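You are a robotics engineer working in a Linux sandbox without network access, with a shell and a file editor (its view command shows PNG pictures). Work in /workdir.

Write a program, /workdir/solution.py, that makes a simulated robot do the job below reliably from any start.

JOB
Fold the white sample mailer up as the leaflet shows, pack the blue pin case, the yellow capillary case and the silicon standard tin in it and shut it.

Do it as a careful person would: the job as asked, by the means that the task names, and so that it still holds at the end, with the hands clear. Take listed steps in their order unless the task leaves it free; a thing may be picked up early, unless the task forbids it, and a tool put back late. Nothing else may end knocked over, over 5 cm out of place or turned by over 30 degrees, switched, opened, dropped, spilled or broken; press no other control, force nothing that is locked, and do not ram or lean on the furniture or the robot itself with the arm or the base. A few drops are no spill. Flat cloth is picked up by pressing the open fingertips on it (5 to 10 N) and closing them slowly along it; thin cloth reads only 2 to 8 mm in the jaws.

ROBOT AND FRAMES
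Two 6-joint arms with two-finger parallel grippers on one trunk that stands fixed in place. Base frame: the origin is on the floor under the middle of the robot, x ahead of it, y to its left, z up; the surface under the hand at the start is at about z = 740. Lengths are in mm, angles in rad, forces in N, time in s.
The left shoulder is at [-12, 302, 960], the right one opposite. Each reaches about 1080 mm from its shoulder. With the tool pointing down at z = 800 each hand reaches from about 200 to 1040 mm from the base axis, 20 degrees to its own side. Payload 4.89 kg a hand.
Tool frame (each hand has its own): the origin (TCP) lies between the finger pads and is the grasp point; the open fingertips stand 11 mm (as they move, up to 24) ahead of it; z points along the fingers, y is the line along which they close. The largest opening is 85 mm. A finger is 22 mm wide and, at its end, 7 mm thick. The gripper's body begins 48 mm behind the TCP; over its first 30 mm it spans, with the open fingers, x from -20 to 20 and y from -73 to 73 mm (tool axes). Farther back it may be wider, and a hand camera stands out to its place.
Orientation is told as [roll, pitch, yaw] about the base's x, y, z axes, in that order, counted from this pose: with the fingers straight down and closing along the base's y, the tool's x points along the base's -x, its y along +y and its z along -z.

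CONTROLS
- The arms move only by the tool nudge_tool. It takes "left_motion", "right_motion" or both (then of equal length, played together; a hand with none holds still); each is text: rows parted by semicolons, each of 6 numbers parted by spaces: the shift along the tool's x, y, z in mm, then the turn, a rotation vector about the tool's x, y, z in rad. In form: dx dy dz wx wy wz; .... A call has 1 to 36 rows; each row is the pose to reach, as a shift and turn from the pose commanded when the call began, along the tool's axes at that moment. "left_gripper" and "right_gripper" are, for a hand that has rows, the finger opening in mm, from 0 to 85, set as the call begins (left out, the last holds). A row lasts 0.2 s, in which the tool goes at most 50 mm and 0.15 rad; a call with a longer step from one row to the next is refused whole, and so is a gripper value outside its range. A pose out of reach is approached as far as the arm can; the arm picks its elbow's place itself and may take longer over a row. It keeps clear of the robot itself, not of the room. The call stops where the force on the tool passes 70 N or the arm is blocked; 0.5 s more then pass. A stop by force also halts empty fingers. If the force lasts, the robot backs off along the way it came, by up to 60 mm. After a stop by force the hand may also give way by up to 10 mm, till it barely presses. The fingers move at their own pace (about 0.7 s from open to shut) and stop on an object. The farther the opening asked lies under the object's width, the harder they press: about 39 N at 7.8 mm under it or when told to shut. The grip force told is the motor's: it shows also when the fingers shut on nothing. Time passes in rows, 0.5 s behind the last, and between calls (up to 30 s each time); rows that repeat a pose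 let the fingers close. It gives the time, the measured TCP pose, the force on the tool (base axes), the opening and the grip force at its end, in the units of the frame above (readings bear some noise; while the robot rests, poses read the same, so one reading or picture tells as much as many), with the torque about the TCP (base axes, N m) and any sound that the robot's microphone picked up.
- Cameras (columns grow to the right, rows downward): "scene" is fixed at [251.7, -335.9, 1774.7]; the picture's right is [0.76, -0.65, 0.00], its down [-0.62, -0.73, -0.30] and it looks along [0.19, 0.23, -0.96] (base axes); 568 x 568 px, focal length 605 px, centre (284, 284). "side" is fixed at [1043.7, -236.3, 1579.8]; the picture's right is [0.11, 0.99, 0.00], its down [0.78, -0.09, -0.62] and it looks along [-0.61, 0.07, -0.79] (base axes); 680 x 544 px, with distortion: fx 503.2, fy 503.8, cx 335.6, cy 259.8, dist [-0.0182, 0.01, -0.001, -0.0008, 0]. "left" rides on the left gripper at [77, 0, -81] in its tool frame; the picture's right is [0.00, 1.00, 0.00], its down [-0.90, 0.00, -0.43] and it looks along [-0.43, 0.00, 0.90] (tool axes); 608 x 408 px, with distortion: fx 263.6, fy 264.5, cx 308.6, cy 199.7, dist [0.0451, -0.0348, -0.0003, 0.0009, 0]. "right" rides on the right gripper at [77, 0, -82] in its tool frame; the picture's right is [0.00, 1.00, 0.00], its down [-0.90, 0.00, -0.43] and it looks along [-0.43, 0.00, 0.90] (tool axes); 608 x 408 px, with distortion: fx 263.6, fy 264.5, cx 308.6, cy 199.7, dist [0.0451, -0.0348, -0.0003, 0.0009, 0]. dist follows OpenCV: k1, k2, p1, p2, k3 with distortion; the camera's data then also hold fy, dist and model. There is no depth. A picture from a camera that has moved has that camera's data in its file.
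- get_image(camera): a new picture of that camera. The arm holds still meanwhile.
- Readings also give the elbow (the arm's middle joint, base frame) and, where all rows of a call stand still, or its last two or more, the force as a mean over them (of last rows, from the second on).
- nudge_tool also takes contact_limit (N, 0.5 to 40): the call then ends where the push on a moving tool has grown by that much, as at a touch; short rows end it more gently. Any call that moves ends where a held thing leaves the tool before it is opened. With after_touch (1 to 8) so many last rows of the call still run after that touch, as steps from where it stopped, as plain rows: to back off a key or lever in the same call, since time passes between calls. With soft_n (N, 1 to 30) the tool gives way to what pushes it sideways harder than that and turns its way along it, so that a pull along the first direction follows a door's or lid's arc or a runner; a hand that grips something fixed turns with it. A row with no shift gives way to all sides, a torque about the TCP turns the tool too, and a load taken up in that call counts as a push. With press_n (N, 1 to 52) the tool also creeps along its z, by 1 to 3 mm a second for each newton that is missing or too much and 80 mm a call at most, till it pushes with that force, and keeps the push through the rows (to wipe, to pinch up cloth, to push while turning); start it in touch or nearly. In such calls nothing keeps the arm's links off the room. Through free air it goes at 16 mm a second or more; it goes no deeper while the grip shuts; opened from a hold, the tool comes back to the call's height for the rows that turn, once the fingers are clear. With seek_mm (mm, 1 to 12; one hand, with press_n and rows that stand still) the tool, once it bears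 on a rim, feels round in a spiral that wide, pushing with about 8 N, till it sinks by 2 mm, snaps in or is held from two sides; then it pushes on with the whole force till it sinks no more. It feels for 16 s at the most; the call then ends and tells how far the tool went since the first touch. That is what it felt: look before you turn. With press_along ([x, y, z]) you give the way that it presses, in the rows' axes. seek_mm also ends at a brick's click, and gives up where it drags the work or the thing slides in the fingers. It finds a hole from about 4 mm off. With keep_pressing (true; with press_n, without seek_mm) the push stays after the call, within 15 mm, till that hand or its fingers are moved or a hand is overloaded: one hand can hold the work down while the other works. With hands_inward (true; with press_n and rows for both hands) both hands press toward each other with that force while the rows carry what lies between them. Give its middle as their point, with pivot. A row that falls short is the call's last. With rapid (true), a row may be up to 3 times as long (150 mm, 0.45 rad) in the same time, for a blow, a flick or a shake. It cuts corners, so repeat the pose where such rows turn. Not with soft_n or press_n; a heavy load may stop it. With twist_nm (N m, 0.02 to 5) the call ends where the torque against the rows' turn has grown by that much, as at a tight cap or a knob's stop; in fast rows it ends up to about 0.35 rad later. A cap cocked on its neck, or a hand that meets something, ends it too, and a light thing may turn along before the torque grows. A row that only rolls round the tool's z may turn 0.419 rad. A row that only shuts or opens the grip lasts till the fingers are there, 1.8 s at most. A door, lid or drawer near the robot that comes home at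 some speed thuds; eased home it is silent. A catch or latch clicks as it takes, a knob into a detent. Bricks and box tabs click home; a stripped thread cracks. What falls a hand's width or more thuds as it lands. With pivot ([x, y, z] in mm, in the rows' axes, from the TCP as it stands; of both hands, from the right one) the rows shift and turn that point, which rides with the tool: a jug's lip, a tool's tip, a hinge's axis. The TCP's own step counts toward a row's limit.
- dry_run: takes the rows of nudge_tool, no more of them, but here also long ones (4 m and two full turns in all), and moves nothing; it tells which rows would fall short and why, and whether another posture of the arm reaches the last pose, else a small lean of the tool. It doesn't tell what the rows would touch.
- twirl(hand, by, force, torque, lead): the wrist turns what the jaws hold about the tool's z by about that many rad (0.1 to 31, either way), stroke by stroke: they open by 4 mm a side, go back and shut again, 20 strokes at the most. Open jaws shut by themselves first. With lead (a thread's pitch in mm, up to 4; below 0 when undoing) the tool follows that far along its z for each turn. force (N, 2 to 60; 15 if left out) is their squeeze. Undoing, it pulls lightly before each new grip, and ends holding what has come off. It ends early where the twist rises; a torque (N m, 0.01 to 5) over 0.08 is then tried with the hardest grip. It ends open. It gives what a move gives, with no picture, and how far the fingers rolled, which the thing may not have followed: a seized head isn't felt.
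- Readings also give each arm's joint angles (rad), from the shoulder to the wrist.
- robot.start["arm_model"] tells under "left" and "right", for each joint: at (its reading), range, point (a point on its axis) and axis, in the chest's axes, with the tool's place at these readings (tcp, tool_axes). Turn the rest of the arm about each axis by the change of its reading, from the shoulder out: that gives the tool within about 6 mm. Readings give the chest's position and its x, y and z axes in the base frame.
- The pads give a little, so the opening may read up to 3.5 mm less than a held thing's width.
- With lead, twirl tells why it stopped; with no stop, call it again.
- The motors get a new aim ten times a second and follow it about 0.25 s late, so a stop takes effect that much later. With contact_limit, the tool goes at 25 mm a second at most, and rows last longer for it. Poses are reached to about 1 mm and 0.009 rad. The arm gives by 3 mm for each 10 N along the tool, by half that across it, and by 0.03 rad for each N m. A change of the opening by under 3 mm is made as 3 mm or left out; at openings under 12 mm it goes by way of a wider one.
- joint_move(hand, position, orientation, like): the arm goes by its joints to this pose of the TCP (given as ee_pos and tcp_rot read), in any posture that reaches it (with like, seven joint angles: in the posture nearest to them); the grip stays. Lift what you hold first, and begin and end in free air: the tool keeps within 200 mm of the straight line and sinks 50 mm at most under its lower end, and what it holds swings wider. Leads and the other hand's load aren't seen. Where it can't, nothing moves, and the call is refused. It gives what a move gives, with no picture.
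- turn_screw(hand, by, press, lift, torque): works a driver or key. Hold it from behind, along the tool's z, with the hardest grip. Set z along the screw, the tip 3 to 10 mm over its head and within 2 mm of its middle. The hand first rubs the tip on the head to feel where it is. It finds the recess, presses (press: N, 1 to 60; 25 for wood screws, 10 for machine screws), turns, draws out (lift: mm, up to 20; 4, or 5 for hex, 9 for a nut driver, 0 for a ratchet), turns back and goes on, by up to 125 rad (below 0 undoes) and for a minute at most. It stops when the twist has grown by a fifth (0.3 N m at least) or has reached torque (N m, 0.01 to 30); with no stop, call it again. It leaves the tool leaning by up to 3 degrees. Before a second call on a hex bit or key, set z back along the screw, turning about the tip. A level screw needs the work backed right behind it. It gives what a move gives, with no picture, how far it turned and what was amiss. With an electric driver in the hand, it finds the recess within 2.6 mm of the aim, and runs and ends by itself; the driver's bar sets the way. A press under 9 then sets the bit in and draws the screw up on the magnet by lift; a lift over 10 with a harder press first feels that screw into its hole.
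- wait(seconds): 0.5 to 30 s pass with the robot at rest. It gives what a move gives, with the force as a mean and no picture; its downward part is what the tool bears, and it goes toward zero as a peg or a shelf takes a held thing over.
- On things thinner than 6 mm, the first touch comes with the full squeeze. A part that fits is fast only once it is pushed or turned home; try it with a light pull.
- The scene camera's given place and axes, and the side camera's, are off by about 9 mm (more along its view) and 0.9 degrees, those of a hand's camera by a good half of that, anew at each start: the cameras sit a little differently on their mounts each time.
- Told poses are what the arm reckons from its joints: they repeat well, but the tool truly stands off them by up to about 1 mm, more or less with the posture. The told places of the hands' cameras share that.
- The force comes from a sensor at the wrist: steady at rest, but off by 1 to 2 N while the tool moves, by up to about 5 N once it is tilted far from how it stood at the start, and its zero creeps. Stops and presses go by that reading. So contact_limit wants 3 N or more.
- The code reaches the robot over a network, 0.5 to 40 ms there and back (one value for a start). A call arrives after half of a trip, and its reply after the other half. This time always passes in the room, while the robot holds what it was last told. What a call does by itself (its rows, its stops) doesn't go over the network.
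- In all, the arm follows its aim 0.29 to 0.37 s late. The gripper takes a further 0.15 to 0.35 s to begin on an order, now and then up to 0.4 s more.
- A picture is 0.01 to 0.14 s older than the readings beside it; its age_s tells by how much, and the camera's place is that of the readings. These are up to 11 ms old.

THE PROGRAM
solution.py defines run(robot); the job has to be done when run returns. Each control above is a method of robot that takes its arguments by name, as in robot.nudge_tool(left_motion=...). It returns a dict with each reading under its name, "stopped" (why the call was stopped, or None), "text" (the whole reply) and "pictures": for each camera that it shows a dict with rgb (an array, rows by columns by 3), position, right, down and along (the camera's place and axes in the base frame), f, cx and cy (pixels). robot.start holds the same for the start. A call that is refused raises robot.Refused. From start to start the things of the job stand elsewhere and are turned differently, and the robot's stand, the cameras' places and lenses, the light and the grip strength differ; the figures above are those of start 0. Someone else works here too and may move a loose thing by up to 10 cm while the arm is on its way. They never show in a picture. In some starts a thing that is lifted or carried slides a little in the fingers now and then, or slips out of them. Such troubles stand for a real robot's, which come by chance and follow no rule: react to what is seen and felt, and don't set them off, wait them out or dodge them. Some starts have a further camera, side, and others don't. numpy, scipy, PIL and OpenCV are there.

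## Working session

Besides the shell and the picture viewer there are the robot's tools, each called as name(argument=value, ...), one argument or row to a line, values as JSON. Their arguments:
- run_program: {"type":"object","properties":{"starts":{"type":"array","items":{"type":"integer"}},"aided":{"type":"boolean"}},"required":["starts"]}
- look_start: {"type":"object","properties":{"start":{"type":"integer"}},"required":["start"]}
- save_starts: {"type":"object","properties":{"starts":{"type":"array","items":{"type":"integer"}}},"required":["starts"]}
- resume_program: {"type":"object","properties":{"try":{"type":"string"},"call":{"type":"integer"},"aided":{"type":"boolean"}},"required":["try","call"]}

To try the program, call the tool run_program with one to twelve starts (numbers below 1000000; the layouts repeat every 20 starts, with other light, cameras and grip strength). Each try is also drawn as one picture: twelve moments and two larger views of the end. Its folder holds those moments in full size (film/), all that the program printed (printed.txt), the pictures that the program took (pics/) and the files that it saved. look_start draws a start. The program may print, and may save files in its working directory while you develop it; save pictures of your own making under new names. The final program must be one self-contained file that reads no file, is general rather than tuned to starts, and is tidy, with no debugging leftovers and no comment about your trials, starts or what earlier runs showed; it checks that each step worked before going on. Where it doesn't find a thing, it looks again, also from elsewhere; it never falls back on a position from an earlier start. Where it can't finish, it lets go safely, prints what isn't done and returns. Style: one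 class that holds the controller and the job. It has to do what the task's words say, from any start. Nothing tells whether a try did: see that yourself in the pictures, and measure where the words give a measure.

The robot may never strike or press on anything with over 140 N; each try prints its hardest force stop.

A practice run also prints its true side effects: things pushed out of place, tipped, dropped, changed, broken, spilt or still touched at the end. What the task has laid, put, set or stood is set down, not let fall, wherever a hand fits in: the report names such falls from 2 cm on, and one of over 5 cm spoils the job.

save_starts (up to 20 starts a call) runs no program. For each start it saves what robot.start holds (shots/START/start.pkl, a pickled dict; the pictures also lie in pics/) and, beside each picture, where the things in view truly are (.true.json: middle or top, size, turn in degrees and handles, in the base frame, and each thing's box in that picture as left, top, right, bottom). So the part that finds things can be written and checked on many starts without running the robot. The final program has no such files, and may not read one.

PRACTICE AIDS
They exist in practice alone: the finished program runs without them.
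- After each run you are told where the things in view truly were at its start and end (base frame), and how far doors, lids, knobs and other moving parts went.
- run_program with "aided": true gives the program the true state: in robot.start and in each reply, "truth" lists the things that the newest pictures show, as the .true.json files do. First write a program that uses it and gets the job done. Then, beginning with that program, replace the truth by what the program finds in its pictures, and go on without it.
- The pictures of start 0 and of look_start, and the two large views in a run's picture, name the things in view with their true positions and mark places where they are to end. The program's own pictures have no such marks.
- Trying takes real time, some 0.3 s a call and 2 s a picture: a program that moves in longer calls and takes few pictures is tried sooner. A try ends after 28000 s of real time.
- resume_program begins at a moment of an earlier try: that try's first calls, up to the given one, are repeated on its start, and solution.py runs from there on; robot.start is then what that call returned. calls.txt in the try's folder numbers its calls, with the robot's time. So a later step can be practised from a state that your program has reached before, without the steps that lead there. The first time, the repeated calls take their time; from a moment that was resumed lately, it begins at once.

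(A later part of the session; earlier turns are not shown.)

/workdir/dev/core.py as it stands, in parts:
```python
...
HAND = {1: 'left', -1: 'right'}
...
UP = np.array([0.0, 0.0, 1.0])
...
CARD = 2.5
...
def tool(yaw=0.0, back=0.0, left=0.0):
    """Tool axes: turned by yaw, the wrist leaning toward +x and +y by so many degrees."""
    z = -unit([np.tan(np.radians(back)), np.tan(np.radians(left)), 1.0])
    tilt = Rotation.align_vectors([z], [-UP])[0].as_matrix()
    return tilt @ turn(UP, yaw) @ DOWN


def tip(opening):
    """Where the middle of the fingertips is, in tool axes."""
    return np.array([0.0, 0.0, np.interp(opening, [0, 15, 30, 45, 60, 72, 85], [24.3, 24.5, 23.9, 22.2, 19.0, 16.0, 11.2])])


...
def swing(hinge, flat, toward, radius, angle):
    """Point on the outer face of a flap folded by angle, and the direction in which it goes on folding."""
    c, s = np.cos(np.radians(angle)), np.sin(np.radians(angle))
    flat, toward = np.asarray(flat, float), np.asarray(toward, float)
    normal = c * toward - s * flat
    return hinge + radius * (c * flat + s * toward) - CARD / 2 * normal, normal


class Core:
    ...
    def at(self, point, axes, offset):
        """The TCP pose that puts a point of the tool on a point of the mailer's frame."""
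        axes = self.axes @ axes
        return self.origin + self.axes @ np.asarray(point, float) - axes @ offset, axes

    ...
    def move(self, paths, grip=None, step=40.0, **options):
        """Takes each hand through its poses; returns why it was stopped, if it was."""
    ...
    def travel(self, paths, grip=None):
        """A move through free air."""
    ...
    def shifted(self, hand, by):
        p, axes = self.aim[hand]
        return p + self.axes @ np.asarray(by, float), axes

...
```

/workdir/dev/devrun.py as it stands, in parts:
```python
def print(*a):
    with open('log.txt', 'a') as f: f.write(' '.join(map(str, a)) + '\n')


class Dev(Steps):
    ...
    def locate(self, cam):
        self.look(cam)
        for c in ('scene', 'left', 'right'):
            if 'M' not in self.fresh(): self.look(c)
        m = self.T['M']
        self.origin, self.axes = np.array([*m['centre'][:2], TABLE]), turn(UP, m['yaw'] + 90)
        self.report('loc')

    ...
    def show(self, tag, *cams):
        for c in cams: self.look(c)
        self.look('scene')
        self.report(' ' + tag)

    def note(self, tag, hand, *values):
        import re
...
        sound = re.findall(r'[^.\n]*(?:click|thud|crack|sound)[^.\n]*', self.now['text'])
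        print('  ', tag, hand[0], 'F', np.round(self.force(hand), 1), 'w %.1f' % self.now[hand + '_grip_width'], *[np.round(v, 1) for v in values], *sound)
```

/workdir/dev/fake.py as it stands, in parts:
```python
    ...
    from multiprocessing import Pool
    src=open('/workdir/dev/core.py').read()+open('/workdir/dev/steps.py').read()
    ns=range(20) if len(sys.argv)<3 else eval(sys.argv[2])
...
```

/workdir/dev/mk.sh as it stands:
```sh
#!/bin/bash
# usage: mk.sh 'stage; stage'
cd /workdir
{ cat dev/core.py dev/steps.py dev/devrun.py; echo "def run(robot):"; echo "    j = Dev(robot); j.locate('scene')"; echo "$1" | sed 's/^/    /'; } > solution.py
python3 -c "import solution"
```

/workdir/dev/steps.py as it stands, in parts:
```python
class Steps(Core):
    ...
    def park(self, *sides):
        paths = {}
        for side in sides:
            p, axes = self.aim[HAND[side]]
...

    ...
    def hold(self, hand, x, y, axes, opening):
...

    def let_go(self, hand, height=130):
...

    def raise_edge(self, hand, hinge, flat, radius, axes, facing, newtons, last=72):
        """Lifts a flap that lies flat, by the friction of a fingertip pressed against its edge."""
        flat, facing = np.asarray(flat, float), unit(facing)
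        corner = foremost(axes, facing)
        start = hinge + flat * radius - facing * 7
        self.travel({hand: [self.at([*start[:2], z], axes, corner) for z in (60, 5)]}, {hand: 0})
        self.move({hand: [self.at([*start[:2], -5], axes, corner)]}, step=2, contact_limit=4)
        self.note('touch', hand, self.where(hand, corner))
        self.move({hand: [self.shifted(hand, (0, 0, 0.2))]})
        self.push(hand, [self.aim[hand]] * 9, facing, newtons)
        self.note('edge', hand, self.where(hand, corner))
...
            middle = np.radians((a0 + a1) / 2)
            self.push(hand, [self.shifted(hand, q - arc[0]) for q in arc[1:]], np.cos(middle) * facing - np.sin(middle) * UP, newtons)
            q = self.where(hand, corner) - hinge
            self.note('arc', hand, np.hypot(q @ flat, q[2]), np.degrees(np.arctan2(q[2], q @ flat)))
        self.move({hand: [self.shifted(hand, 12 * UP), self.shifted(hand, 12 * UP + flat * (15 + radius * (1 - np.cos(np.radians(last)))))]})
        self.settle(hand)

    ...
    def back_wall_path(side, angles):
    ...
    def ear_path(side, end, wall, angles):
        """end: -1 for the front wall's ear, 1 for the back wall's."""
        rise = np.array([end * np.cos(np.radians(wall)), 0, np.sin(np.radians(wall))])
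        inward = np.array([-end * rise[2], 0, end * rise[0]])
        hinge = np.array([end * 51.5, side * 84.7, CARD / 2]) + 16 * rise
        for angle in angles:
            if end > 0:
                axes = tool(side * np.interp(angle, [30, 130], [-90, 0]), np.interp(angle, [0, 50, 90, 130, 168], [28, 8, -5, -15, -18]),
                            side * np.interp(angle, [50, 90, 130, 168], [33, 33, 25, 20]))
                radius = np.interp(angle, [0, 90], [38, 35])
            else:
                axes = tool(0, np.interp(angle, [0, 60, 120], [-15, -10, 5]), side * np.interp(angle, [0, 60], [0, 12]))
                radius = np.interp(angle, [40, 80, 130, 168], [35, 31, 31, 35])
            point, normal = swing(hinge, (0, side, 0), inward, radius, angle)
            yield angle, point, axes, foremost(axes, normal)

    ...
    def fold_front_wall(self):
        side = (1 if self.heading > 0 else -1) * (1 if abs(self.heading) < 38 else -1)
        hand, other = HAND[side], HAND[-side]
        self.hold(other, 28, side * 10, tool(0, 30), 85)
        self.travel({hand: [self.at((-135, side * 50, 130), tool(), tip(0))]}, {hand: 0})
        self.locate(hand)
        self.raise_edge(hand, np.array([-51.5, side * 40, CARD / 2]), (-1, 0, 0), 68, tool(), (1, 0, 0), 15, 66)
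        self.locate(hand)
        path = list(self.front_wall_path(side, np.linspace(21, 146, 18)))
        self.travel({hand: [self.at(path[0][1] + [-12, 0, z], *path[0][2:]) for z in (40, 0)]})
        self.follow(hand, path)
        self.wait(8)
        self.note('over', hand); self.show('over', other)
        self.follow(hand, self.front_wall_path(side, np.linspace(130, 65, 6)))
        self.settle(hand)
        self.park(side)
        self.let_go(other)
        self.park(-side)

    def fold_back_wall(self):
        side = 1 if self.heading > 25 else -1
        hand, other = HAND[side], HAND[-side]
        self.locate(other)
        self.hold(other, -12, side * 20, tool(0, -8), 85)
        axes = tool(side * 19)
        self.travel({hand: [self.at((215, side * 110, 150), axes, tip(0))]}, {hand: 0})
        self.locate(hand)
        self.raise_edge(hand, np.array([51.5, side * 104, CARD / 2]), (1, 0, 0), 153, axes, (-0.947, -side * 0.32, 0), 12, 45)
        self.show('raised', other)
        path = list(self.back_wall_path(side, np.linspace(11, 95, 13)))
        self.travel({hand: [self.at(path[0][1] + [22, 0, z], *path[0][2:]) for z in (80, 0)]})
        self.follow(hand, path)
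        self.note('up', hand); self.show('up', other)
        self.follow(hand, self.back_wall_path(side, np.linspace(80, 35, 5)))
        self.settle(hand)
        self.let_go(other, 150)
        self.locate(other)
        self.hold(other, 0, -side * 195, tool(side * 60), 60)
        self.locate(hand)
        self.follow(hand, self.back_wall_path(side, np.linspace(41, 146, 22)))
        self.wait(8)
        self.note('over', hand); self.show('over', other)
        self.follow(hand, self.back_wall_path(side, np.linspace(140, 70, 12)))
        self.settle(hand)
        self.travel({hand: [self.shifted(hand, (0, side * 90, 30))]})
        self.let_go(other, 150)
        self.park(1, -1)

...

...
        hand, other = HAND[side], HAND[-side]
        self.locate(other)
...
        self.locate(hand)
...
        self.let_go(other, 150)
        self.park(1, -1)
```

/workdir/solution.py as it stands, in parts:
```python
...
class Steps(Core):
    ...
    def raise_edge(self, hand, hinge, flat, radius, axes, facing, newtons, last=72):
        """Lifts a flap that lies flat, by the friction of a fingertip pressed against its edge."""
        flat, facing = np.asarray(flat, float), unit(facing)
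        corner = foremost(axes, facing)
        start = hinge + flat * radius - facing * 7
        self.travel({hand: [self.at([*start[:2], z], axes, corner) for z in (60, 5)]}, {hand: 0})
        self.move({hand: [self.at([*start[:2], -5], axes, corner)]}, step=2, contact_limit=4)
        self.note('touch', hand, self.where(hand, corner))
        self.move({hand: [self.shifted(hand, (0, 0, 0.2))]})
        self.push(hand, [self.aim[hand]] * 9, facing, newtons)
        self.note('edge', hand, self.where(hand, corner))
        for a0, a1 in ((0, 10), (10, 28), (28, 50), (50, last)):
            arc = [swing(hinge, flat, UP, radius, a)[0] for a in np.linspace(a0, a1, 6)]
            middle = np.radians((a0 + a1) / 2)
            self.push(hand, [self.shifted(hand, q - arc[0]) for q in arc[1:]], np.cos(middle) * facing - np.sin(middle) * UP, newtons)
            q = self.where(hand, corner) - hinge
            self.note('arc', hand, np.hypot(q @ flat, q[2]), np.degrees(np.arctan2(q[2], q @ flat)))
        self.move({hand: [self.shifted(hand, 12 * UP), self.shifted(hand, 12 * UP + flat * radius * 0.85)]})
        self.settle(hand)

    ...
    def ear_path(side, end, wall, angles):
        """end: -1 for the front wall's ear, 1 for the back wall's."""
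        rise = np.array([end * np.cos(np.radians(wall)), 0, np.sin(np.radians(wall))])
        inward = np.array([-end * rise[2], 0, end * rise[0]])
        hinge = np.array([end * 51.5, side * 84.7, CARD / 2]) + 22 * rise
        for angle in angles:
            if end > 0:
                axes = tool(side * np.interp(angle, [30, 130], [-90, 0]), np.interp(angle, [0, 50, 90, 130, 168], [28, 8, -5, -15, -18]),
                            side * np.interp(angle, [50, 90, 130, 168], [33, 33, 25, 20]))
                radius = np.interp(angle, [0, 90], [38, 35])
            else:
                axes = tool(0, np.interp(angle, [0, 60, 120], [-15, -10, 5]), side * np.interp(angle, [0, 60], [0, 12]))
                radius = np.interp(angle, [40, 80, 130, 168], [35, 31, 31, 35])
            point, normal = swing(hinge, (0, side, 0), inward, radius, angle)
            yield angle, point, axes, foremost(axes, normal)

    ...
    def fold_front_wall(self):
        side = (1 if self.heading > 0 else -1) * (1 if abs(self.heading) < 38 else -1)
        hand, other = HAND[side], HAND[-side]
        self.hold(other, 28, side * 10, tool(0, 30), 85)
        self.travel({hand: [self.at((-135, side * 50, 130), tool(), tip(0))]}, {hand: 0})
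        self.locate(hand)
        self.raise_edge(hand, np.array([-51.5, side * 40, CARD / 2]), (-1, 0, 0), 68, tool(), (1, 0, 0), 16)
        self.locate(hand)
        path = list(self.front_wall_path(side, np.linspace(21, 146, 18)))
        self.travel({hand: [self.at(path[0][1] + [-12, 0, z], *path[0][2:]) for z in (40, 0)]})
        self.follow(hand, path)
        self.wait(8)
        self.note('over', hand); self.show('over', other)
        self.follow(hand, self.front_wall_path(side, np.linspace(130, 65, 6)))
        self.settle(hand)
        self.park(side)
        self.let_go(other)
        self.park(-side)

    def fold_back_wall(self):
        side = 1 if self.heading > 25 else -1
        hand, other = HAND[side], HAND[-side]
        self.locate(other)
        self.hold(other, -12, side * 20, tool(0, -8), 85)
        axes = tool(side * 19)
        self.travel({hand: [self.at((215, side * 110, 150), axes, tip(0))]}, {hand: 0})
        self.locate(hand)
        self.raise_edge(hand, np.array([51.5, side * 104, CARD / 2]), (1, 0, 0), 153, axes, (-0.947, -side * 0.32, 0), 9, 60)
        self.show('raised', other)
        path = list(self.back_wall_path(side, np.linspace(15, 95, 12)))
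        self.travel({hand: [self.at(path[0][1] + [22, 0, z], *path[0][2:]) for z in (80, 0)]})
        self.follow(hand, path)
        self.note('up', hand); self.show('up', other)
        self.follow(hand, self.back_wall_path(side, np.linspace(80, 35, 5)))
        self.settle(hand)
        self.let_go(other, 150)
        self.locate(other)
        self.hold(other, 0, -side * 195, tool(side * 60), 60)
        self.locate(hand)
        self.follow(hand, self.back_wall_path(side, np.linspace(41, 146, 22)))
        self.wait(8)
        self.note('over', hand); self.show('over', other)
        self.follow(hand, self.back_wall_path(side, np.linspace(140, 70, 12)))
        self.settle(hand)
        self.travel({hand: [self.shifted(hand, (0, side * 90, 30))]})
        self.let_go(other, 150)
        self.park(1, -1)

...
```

```bash
cd /workdir; d=$(ls -d runs/* | tail -1); cat $d/log.txt
```

```text
loc t=0 [466.0, 17.0, 741.0] -90.0  
   hold l F [-9.9  4.1 39.6] w 85.6
loc t=8 [466.0, 17.0, 741.0] -89.0  
   touch r F [0.2 0.3 0.5] w 0.0 [-126.  -40.    0.]
   edge r F [-14.9  -2.5   2.8] w 0.0 [-114.2  -40.3   -0.2]
   arc r F [-14.8  -1.4  -0.1] w 0.0 61.6 8.1
   arc r F [-15.1  -2.1   4. ] w 0.0 62.3 29.5
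   arc r F [-9.7 -2.6  7.7] w 0.0 64.1 56.1
   arc r F [-4.6 -3.3  8.5] w 0.0 66.6 81.6
loc t=22 [472.0, 16.0, 741.0] -89.0  Frow=36
   over r F [-4.   2.   7.1] w 0.0
 over t=36 [472.0, 16.0, 741.0] -89.0  Frow=143 lFroEar=-19 rFroEar=-19
loc t=45 [470.0, 17.0, 741.0] -89.0  lFroEar=-7 rFroEar=-7
   hold l F [-4.5  6.2 37.5] w 85.6
loc t=53 [470.0, 17.0, 741.0] -89.0  Frow=84 lFroEar=-7 rFroEar=-7
   touch r F [1.  0.2 2.2] w 0.0 [ 2.107e+02 -1.063e+02  2.000e-01]
   edge r F [ 9.6 -2.7  0.2] w 0.0 [ 203.3 -104.5    1.1]
   arc r F [ 6.8 -2.6 -0.5] w 0.0 151.3 10.0
   arc r F [ 1.2 -0.   0. ] w 0.0 147.6 28.5
   arc r F [0.5 0.2 0.4] w 0.0 133.3 52.6
   arc r F [0.9 0.2 0.4] w 0.0 117.1 64.9
 raised t=68 [470.0, 16.0, 741.0] -89.0  Frow=84 lFroEar=-7 rFroEar=-7
   up r F [ 1.4 -0.6 -0.5] w 0.0
 up t=73 [470.0, 16.0, 741.0] -89.0  Frow=84 lFroEar=-7 rFroEar=-7
loc t=77 [470.0, 16.0, 742.0] -89.0  Frow=84 lFroEar=-7 rFroEar=-7
   hold l F [-6.8  5.9 35. ] w 63.7
loc t=83 [470.0, 16.0, 742.0] -89.0  lFroEar=-7
   over r F [ 0.7 -0.3  0.4] w 0.0
 over t=97 [470.0, 16.0, 742.0] -89.0  Frow=84 lFroEar=-7 rFroEar=-7
loc t=107 [470.0, 16.0, 742.0] -89.0  lFroEar=-7 rFroEar=-7
   hold l F [-3.8  1.7 34. ] w 75.9
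loc t=112 [470.0, 16.0, 741.0] -89.0  Frow=84 lFroEar=-7 rFroEar=-7
   over r F [ 1.1  0.8 -0.1] w 0.0
 over t=127 [470.0, 16.0, 741.0] -89.0  Frow=84 lFroEar=-7 rFroEar=-7
 ear t=133 [470.0, 16.0, 741.0] -89.0  Frow=84 lFroEar=-7 rFroEar=-7
loc t=133 [470.0, 16.0, 741.0] -89.0  Frow=84 lFroEar=-7 rFroEar=-7
   over r F [1.6 0.1 0.3] w 0.0
 over t=144 [472.0, 17.0, 741.0] -88.0  Frow=73 lFroEar=-7 rFroEar=164
 ear t=148 [472.0, 17.0, 741.0] -88.0  Frow=73 lFroEar=-7 rFroEar=92
 end t=152 [472.0, 17.0, 742.0] -88.0  lFroEar=-7 rFroEar=92
```

```bash
cd /workdir; grep -n "4[3-6]\.[0-9] s" runs/016_start12/calls.txt; python3 - <<'E'
s=open('dev/steps.py').read()
s=s.replace('''        for a0, a1 in ((0, 10), (10, 28), (28, 50), (50, last)):
            arc = [swing(hinge, flat, UP, radius, a)[0] for a in np.linspace(a0, a1, 6)]
''','''        stages = last * np.array([0, 0.15, 0.4, 0.7, 1])
        for a0, a1 in zip(stages, stages[1:]):
            arc = [swing(hinge, flat, UP, radius, a)[0] for a in np.linspace(a0, a1, 2 + int(radius * np.radians(a1 - a0) / 3.5))]
''')
s=s.replace("self.shifted(hand, 12 * UP + flat * radius * 0.85)]","self.shifted(hand, 12 * UP + flat * (15 + radius * (1 - np.cos(np.radians(last)))))]")
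s=s.replace("(-0.947, -side * 0.32, 0), 9, 60)","(-0.947, -side * 0.32, 0), 12, 45)").replace("(1, 0, 0), 16)","(1, 0, 0), 15, 66)")
s=s.replace("self.back_wall_path(side, np.linspace(15, 95, 12))","self.back_wall_path(side, np.linspace(11, 95, 13))")
s=s.replace("+ 22 * rise","+ 16 * rise")
s+='''
    def fold_side(self, side):
        hand, other = HAND[side], HAND[-side]
        self.locate(other)
        self.hold(other, -8, -side * 85, tool(0, -8), 70)
        self.travel({hand: [self.at((-24, side * 240, 150), tool(), tip(0))]}, {hand: 0})
        self.locate(hand)
        self.raise_edge(hand, np.array([-24, side * 159.5, CARD / 2]), (0, side, 0), 69.5, tool(), (0, -side, 0), 8, 65)
        self.show('raised', hand)
        lead = tip(0) + [0, -side * 7, 0]
        def pose(x, y, z, lean): return self.at((x, side * y, z), tool(0, 0, side * lean), lead)
        self.travel({hand: [pose(-20, 240, 60, 30), pose(-20, 234, 13, 35)]})
        path = [pose(-20, 222, 14, 35), pose(-20, 212, 22, 35), pose(-20, 196, 42, 35), pose(-15, 175, 62, 35)]
        path += [pose(-5, 88 + 102 * np.cos(np.radians(a)), 1 + 102 * np.sin(np.radians(a)), np.interp(a, [45, 107], [35, 15])) for a in np.linspace(47, 107, 7)]
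        self.move({hand: path}, step=14)
        self.note('up', hand); self.show('up', hand)
        self.move({hand: [pose(0, 53, 91, 8), pose(0, 48, 82, 0)]}, step=6)
        self.note('over', hand); self.show('over', hand)
        def astride(y, z, w): return self.at((0, side * y, z), tool(), tip(w))
        self.move({hand: [self.aim[hand]] * 2 + [astride(73, 78, 38)]}, {hand: 38}, step=5)
        self.note('open', hand); self.show('open', hand)
        self.move({hand: [astride(73, 50, 38)]}, step=6)
        self.note('half', hand); self.show('half', hand)
        self.move({hand: [astride(73, 26, 38)]}, step=6)
        self.note('down', hand); self.show('down', hand)
        for w in (28, 19, 12):
            self.move({hand: [astride(min(84.5, 92 - w / 2), 26, w)] * 3}, {hand: w})
            self.note('pinch', hand); self.show('pinch', hand)
        self.move({hand: [self.aim[hand]] * 4}, {hand: 0})
        self.note('shut', hand); self.show('shut', hand)
        print(self.now['text'])
        self.move({hand: [self.aim[hand]] * 4}, {hand: 30})
        self.travel({hand: [astride(84.5, 130, 30)]})
        self.show('free', hand)
        self.let_go(other, 150)
        self.park(1, -1)
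'''
open('dev/steps.py','w').write(s)
s=open('dev/devrun.py').read()
s=s.replace("import re\n","import re\n        np.set_printoptions(suppress=True)\n")
open('dev/devrun.py','w').write(s)
E
python3 dev/fake.py "j.park(1,-1); j.fold_side(-1)" | sed 's/fold_//g; s/_wall//g' | grep '@'
dev/mk.sh "j.fold_back_wall(); j.fold_ears(-1); j.fold_side(-1); j.show('end','left','right')"
```

```text
25:25 45.0 s nudge_tool
26:26 45.0 s get_image
76:76 143.6 s wait
77:77 143.6 s get_image
78:78 143.6 s get_image
79:79 145.2 s nudge_tool
0(-32) t=44 side(-1) joint -10 r2@22
1(11) t=43 side(-1) dispatch -2 r@22
3(1) t=44 side(-1) joint 10 r2@24
4(-8) t=44 side(-1) joint 1 r2@22
5(0) t=43 side(-1) dispatch -8 r@22
8(-7) t=43 side(-1) joint 1 r2@22 | side(-1) dispatch -2 r@22
11(4) t=44 side(-1) dispatch -1 r@22
13(-50) t=46 side(-1) joint 5 r2@23 | side(-1) armhand 11 @30
15(32) t=44 side(-1) dispatch -11 r@23
17(-23) t=44 side(-1) joint 0 r2@23
18(-29) t=44 side(-1) joint -99 r2@22 | side(-1) dispatch -88 rarm@25 | side(-1) armz -153 r@33
19(-27) t=44 side(-1) joint -9 r2@22
```

resume_program(
  try="016_start12",
  call=25,
  aided=true,
)

```text
start 12: the program ran to its end; ended at 215 s after 113 calls; force stops 0; side effects: none; picture: runs/017_start12/film.png
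truly, at the start (base frame, mm): white sample mailer middle [466.0, 17.0, 741.0], turned -90.0 degrees; blue pin case middle [616.0, -293.0, 756.0], turned -92.0 degrees; white sample mailer inside top [470.0, 17.0, 743.0], turned -90.0 degrees; yellow capillary case middle [536.0, -290.0, 756.0], turned -92.0 degrees; silicon standard tin middle [590.0, 328.0, 756.0], turned 141.0 degrees; dispatch board middle [571.0, -291.0, 744.0], turned -92.0 degrees; lint-free cloth middle [716.0, -548.0, 851.0], its own corners [[811.0, -612.0, 851.0], [781.0, -458.0, 852.0], [626.0, -486.0, 853.0], [657.0, -640.0, 851.0]], 100% lying open; white sample mailer left lid wing middle [634.0, 120.0, 741.0], turned to 0.0 degrees (shut 90.0, open 0.0); white sample mailer left back ear middle [549.0, 125.0, 741.0], turned to 0.0 degrees (shut 90.0, open 0.0); standards board middle [597.0, 336.0, 744.0], turned 141.0 degrees; white sample mailer right inner wall middle [468.0, -179.0, 741.0], turned to -0.0 degrees (shut 90.0, open 0.0); white sample mailer left inner wall middle [464.0, 213.0, 741.0], turned to -0.0 degrees (shut 90.0, open 0.0); white sample mailer left wall top middle [465.0, 177.0, 741.0], turned to -0.0 degrees (shut 90.0, open 0.0); white sample mailer left outer wall middle [465.0, 139.0, 741.0], turned to -0.0 degrees (shut 90.0, open 0.0); white sample mailer right wall top middle [468.0, -143.0, 741.0], turned to -0.0 degrees (shut 90.0, open 0.0); white sample mailer lid middle [636.0, 18.0, 741.0], turned to -0.0 degrees (shut 90.0, open 0.0)
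truly, at the end (base frame, mm): white sample mailer middle [472.0, 18.0, 742.0], turned -88.0 degrees; blue pin case middle [616.0, -293.0, 756.0], turned -92.0 degrees; white sample mailer inside top [476.0, 18.0, 743.0], turned -88.0 degrees; yellow capillary case middle [536.0, -290.0, 756.0], turned -92.0 degrees; silicon standard tin middle [590.0, 328.0, 756.0], turned 141.0 degrees; white sample mailer right inner wall middle [476.0, -87.0, 820.0], turned to 76.0 degrees (shut 90.0, open 0.0); white sample mailer right wall top middle [477.0, -113.0, 798.0], turned to 17.3 degrees (shut 90.0, open 0.0); white sample mailer right front ear middle [434.0, -70.0, 780.0], turned to 86.6 degrees (shut 90.0, open 0.0); white sample mailer right outer wall middle [476.0, -91.0, 768.0], turned to 52.1 degrees (shut 90.0, open 0.0); white sample mailer left front ear middle [403.0, 123.0, 771.0], turned to -7.0 degrees (shut 90.0, open 0.0); white sample mailer left inner wall middle [465.0, 214.0, 742.0], turned to 0.3 degrees (shut 90.0, open 0.0); white sample mailer left wall top middle [466.0, 178.0, 742.0], turned to 0.2 degrees (shut 90.0, open 0.0); white sample mailer left outer wall middle [468.0, 141.0, 742.0], turned to -0.0 degrees (shut 90.0, open 0.0); dispatch board middle [571.0, -291.0, 744.0], turned -92.0 degrees; white sample mailer left back ear middle [552.0, 129.0, 742.0], turned to 0.0 degrees (shut 90.0, open 0.0); white sample mailer right back ear middle [560.0, -86.0, 742.0], turned to 0.0 degrees (shut 90.0, open 0.0)
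truly, parts that move: white sample mailer left lid wing turns from 90 (shut) to 0 (open) degrees: 0 at the start, 0 to 0 on the way, -0 at the end; white sample mailer left back ear turns from 90 (shut) to 0 (open) degrees: 0 at the start, 0 to 0 on the way, 0 at the end; white sample mailer right inner wall turns from 90 (shut) to 0 (open) degrees: -0 at the start, -0 to 129.5 on the way, 76 at the end; white sample mailer left inner wall turns from 90 (shut) to 0 (open) degrees: -0 at the start, -0 to 0.4 on the way, 0.3 at the end; white sample mailer left wall top turns from 90 (shut) to 0 (open) degrees: -0 at the start, -0.3 to 0.2 on the way, 0.2 at the end; white sample mailer left outer wall turns from 90 (shut) to 0 (open) degrees: -0 at the start, -0 to 0.1 on the way, -0 at the end; white sample mailer right wall top turns from 90 (shut) to 0 (open) degrees: -0 at the start, -0.6 to 33.4 on the way, 17.3 at the end; white sample mailer lid turns from 90 (shut) to 0 (open) degrees: -0 at the start, -0 to 12.4 on the way, 0 at the end
```

```bash
cd /workdir; d=$(ls -d runs/* | tail -1); echo $d; grep -v "^left_\|^right_\|^chest" $d/log.txt
```

```text
runs/017_start12
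loc t=45 [470.0, 17.0, 741.0] -89.0  lFroEar=-7 rFroEar=-7
loc t=45 [470.0, 17.0, 741.0] -89.0  lFroEar=-7 rFroEar=-7
   hold l F [-5.8  2.9 37.7] w 86.0
loc t=52 [470.0, 17.0, 741.0] -89.0  Frow=84 lFroEar=-7 rFroEar=-7
   touch r F [1.5 0.1 1.9] w 0.0 [ 211.1 -106.3    0.3]
   edge r F [10.4 -3.9  0.1] w 0.0 [ 203.3 -104.1    1.8]
   arc r F [ 9.2 -4.3  0.8] w 0.0 151.6 7.2
   arc r F [ 9.6 -3.3  1.6] w 0.0 150.2 19.0
   arc r F [ 0.6 -0.2  0.5] w 0.0 113.2 35.0
   arc r F [ 0.6  0.7 -0.6] w 0.0 72.9 61.3
 raised t=71 [470.0, 17.0, 741.0] -89.0  Frow=84 lFroEar=-7 rFroEar=-7
   up r F [ 1.3 -0.4 -0.3] w 0.0
 up t=76 [470.0, 17.0, 741.0] -89.0  Frow=84 lFroEar=-7 rFroEar=-7
loc t=80 [470.0, 17.0, 742.0] -89.0  Frow=84 lFroEar=-7 rFroEar=-7
   hold l F [-5.6  6.3 36.8] w 62.8
loc t=86 [470.0, 17.0, 742.0] -89.0  lFroEar=-7
   over r F [ 0.6 -0.4 -0.2] w 0.0
 over t=100 [470.0, 16.0, 742.0] -89.0  Frow=84 lFroEar=-7 rFroEar=-7
loc t=110 [470.0, 16.0, 742.0] -89.0  lFroEar=-7 rFroEar=-7
OFF left 3.2 []
   hold l F [-6.9  1.1 34.9] w 75.2
loc t=116 [470.0, 16.0, 741.0] -89.0  Frow=84 lFroEar=-7 rFroEar=-7
   over r F [1.1 1.  0.1] w 0.0
 over t=128 [470.0, 16.0, 741.0] -89.0  Frow=84 lFroEar=-7 rFroEar=-7
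 ear t=133 [470.0, 16.0, 741.0] -89.0  Frow=84 lFroEar=-7
loc t=133 [470.0, 16.0, 741.0] -89.0  Frow=84 lFroEar=-7
   over r F [ 1.9 -0.2  0.4] w 0.0
 over t=145 [472.0, 18.0, 741.0] -88.0  Frow=76 lFroEar=-7 rFroEar=168
 ear t=149 [472.0, 18.0, 741.0] -88.0  Frow=70 lFroEar=-7 rFroEar=84
loc t=152 [472.0, 18.0, 742.0] -88.0  lFroEar=-7 rFroEar=84
   hold l F [-5.1  0.7 35.9] w 75.2
loc t=160 [472.0, 18.0, 741.0] -88.0  Frow=70 lFroEar=-7 rFroEar=84
   touch r F [0.4 0.1 0.7] w 0.0 [ -24.4 -235.9    0.3]
   edge r F [ 1.7 -6.6  0.5] w 0.0 [ -23.4 -227.2    0.2]
   arc r F [-0.7 -7.4  1.6] w 0.0 67.4 8.6
   arc r F [-0.4 -7.4  2.2] w 0.0 67.1 25.8
   arc r F [-1.  -4.3  3.4] w 0.0 67.1 46.7
   arc r F [-0.2 -3.3  4.4] w 0.0 66.9 68.1
 raised t=178 [472.0, 18.0, 741.0] -88.0  Frow=70 lFroEar=-7 rInnw=26
   up r F [ 0.4 -0.4  1.5] w 0.0
 up t=185 [472.0, 18.0, 741.0] -88.0  Frow=70 lFroEar=-7 rFroEar=86 rInnw=58 rOutw=82 rwTop=12
   over r F [ 0.5 -0.5  1.4] w 0.0
 over t=186 [472.0, 18.0, 741.0] -88.0  Frow=70 lFroEar=-7 rFroEar=88 rInnw=75 rOutw=86 rwTop=12
   open r F [0.5 0.3 1.5] w 38.0
 open t=188 [472.0, 18.0, 741.0] -88.0  Frow=70 lFroEar=-7 rFroEar=96 rInnw=86 rOutw=82 rwTop=11
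   half r F [-4.4 -0.2 21. ] w 43.2
 half t=191 [472.0, 18.0, 741.0] -88.0  Frow=71 lFroEar=-7 rFroEar=117 rInnw=102 rOutw=99 rwTop=19
   down r F [ 0.7 -4.   7.9] w 69.2
 down t=193 [472.0, 18.0, 741.0] -88.0  Frow=70 lFroEar=-7 rFroEar=98 rInnw=120 rOutw=93 rwTop=27
   pinch r F [ 1.  -5.1  4.2] w 56.8
 pinch t=195 [472.0, 18.0, 741.0] -88.0  Frow=70 lFroEar=-7 rFroEar=95 rInnw=128 rOutw=92 rwTop=25
   pinch r F [-0.1 -1.2  3.7] w 52.9
 pinch t=197 [472.0, 18.0, 741.0] -88.0  Frow=70 lFroEar=-7 rFroEar=90 rInnw=129 rOutw=91 rwTop=29
   pinch r F [-1.   2.7  4.3] w 52.0
 pinch t=198 [472.0, 18.0, 741.0] -88.0  Frow=70 lFroEar=-7 rFroEar=90 rInnw=128 rOutw=90 rwTop=32
   shut r F [-0.9  2.6  4.1] w 52.0
 shut t=204 [472.0, 18.0, 741.0] -88.0  Frow=70 lFroEar=-7 rFroEar=90 rInnw=128 rOutw=90 rwTop=32
clock: 204.2
right joints allow a turn about the tool's z of: [2.618, -3.491]
STOP stopped in row 3 (right hand): the held thing left the tool; the commanded pose is now the measured one
OFF right 15.9 ['stopped in row 3 (right hand): the held thing left the tool; the commanded pose is now the measured one']
 free t=212 [473.0, 18.0, 741.0] -88.0  Frow=70 lFroEar=-7 rFroEar=87 rInnw=76 rOutw=52 rwTop=17
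 end t=215 [472.0, 18.0, 742.0] -88.0  lFroEar=-7 rFroEar=87 rInnw=76 rOutw=52 rwTop=17
```

```bash
cd /workdir; python3 - <<'E'
import cv2,numpy as np,glob
fs=sorted(glob.glob('runs/017_start12/pics/*_right.png'))
print([f[-13:] for f in fs[-12:]])
ims=[cv2.rotate(cv2.imread(f),cv2.ROTATE_180)[0:330,100:508] for f in fs[-11:-2]]
ims=[np.clip(255*(i/255.)**0.7,0,255).astype(np.uint8) for i in ims]
cv2.imwrite('pics/a.png',np.vstack([np.hstack(ims[i:i+3]) for i in range(0,9,3)]))
E
```

```text
['122_right.png', '126_right.png', '129_right.png', '132_right.png', '135_right.png', '138_right.png', '141_right.png', '144_right.png', '147_right.png', '150_right.png', '154_right.png', '159_right.png']
```

View /workdir/pics/a.png

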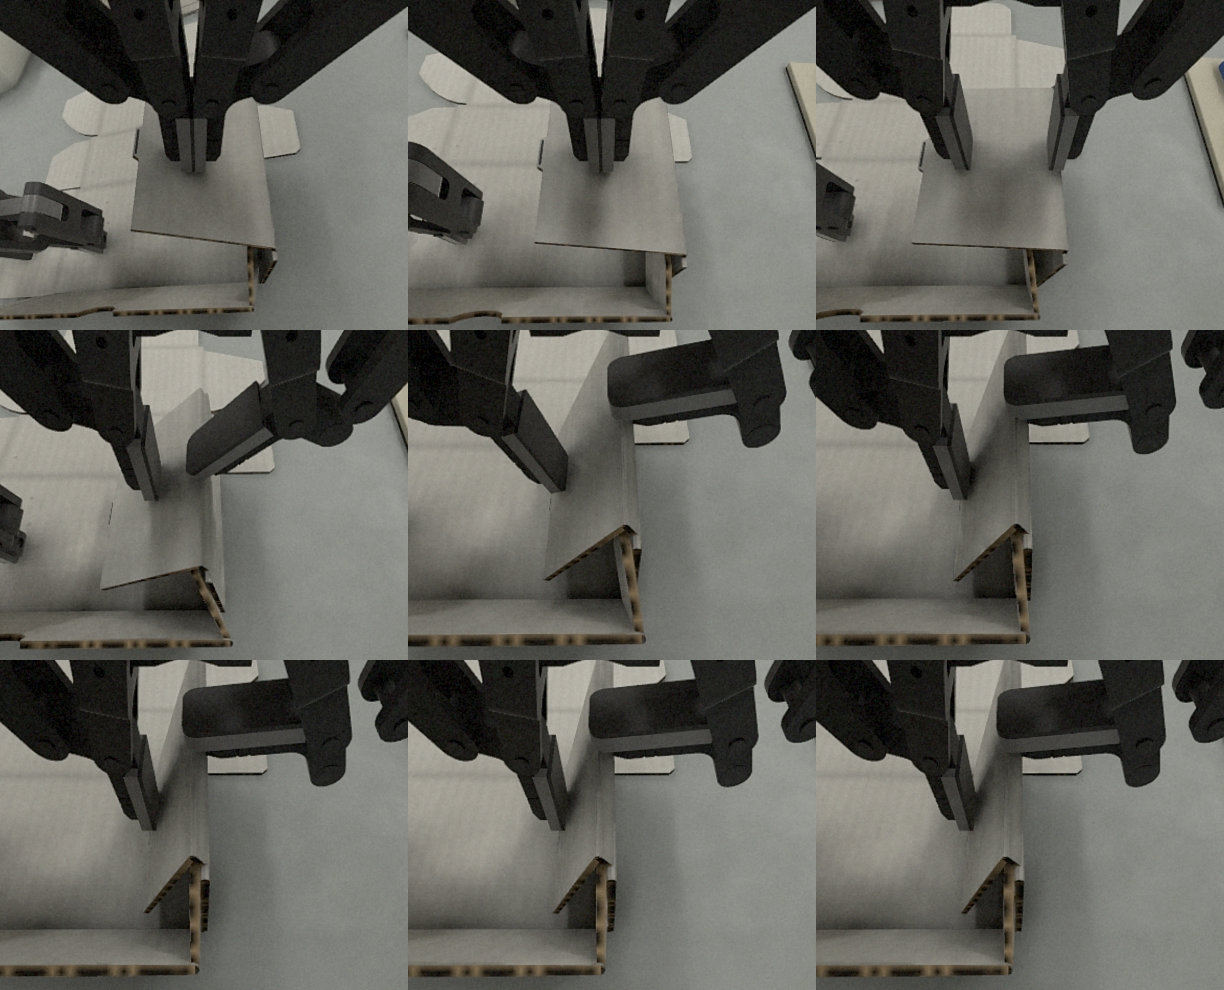

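```bash
cd /workdir; ls dev runs; cat dev/core.py; cat dev/mk.sh
```

```text
dev:
base.py
core.py
devrun.py
fake.py
geo.py
mk.sh
steps.py
t1.py
t2.py
t3.py
t4.py
t5.py
tools.py

runs:
002_start9
003_start12
004_start12
005_start12
006_start12
007_start12
008_start12
009_start12
010_start12
011_start12
012_start12
013_start14
013_start3
013_start32
014_start12
014_start13
014_start15
015_start12
016_start12
017_start12
import numpy as np
import cv2
from scipy.spatial.transform import Rotation

HANDS = ('left', 'right')
HAND = {1: 'left', -1: 'right'}
DOWN = np.diag([-1.0, 1.0, -1.0])
UP = np.array([0.0, 0.0, 1.0])
TABLE = 740.0
CARD = 2.5


def unit(v):
    v = np.asarray(v, float)
    return v / np.linalg.norm(v)


def turn(axis, degrees):
    return Rotation.from_rotvec(np.asarray(axis, float) * np.radians(degrees)).as_matrix()


def tool(yaw=0.0, back=0.0, left=0.0):
    """Tool axes: turned by yaw, the wrist leaning toward +x and +y by so many degrees."""
    z = -unit([np.tan(np.radians(back)), np.tan(np.radians(left)), 1.0])
    tilt = Rotation.align_vectors([z], [-UP])[0].as_matrix()
    return tilt @ turn(UP, yaw) @ DOWN


def tip(opening):
    """Where the middle of the fingertips is, in tool axes."""
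    return np.array([0.0, 0.0, np.interp(opening, [0, 15, 30, 45, 60, 72, 85], [24.3, 24.5, 23.9, 22.2, 19.0, 16.0, 11.2])])


def foremost(axes, direction):
    """The point of the tool that lies on a face which the shut fingertips push in a direction."""
    d = axes.T @ unit(direction)
    return tip(0) + d * (11 * abs(d[0]) + 7 * abs(d[1]))


def swing(hinge, flat, toward, radius, angle):
    """Point on the outer face of a flap folded by angle, and the direction in which it goes on folding."""
    c, s = np.cos(np.radians(angle)), np.sin(np.radians(angle))
    flat, toward = np.asarray(flat, float), np.asarray(toward, float)
    normal = c * toward - s * flat
    return hinge + radius * (c * flat + s * toward) - CARD / 2 * normal, normal


class Core:
    def __init__(self, robot):
        self.robot = robot
        self.now = dict(robot.start)
        self.aim = {h: self.measured(h) for h in HANDS}
        self.holding = set()
        self.origin, self.axes = np.zeros(3), np.eye(3)

    def measured(self, hand):
        return (np.array(self.now[hand + '_ee_pos'], float),
                Rotation.from_euler('xyz', self.now[hand + '_tcp_rot']).as_matrix() @ DOWN)

    def force(self, hand):
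        return self.axes.T @ np.array(self.now[hand + '_ft_force'], float)

    def at(self, point, axes, offset):
        """The TCP pose that puts a point of the tool on a point of the mailer's frame."""
        axes = self.axes @ axes
        return self.origin + self.axes @ np.asarray(point, float) - axes @ offset, axes

    def where(self, hand, offset):
        p, axes = self.measured(hand)
        return self.axes.T @ (p + axes @ offset - self.origin)

    def move(self, paths, grip=None, step=40.0, **options):
        """Takes each hand through its poses; returns why it was stopped, if it was."""
        rows = {}
        for hand, poses in paths.items():
            rows[hand], (p0, r0) = [], self.aim[hand]
            for p1, r1 in poses:
                spin = Rotation.from_matrix(r0.T @ r1).as_rotvec()
                n = max(1, int(np.ceil(max(np.linalg.norm(p1 - p0) / step, np.linalg.norm(spin) / 0.14))))
                rows[hand] += [(p0 + (p1 - p0) * k / n, r0 @ Rotation.from_rotvec(spin * k / n).as_matrix()) for k in range(1, n + 1)]
                p0, r0 = p1, r1
        count = max(map(len, rows.values()))
        for first in range(0, count, 36):
            call = {hand + '_gripper': float(w) for hand, w in (grip or {}).items()}
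            for hand, poses in rows.items():
                p0, r0 = self.aim[hand]
                part = [poses[min(k, len(poses) - 1)] for k in range(first, min(first + 36, count))]
                call[hand + '_motion'] = '; '.join(
                    ' '.join('%.4f' % v for v in [*r0.T @ (p - p0), *Rotation.from_matrix(r0.T @ r).as_rotvec()]) for p, r in part)
                self.aim[hand] = part[-1]
            self.now.update(self.robot.nudge_tool(**call, **options))
            if self.now['stopped'] or 'press_n' in options:
                self.settle(*paths)
            if self.now['stopped']:
                return self.now['stopped']
        return None

    def settle(self, *hands):
        for hand in hands:
            self.aim[hand] = self.measured(hand)

    def travel(self, paths, grip=None):
        """A move through free air."""
        stopped = self.move(paths, grip)
        if stopped:
            print('STOP', stopped)
        for hand, poses in paths.items():
            e = np.linalg.norm(self.measured(hand)[0] - poses[-1][0])
            if e > 3: print('OFF', hand, round(e, 1), [l for l in self.now['text'].split('\n') if not l.startswith(('left', 'right', 'chest', 'clock'))])
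        self.settle(*paths)

    def shifted(self, hand, by):
        p, axes = self.aim[hand]
        return p + self.axes @ np.asarray(by, float), axes

    def push(self, hand, poses, direction, newtons, **options):
        along = self.aim[hand][1].T @ self.axes @ unit(direction)
        return self.move({hand: poses}, press_n=newtons, press_along=[float(v) for v in along], **options)

    def wait(self, seconds):
        self.now.update(self.robot.wait(seconds=seconds))

#!/bin/bash
# usage: mk.sh 'stage; stage'
cd /workdir
{ cat dev/core.py dev/steps.py dev/devrun.py; echo "def run(robot):"; echo "    j = Dev(robot); j.locate('scene')"; echo "$1" | sed 's/^/    /'; } > solution.py
python3 -c "import solution"
```

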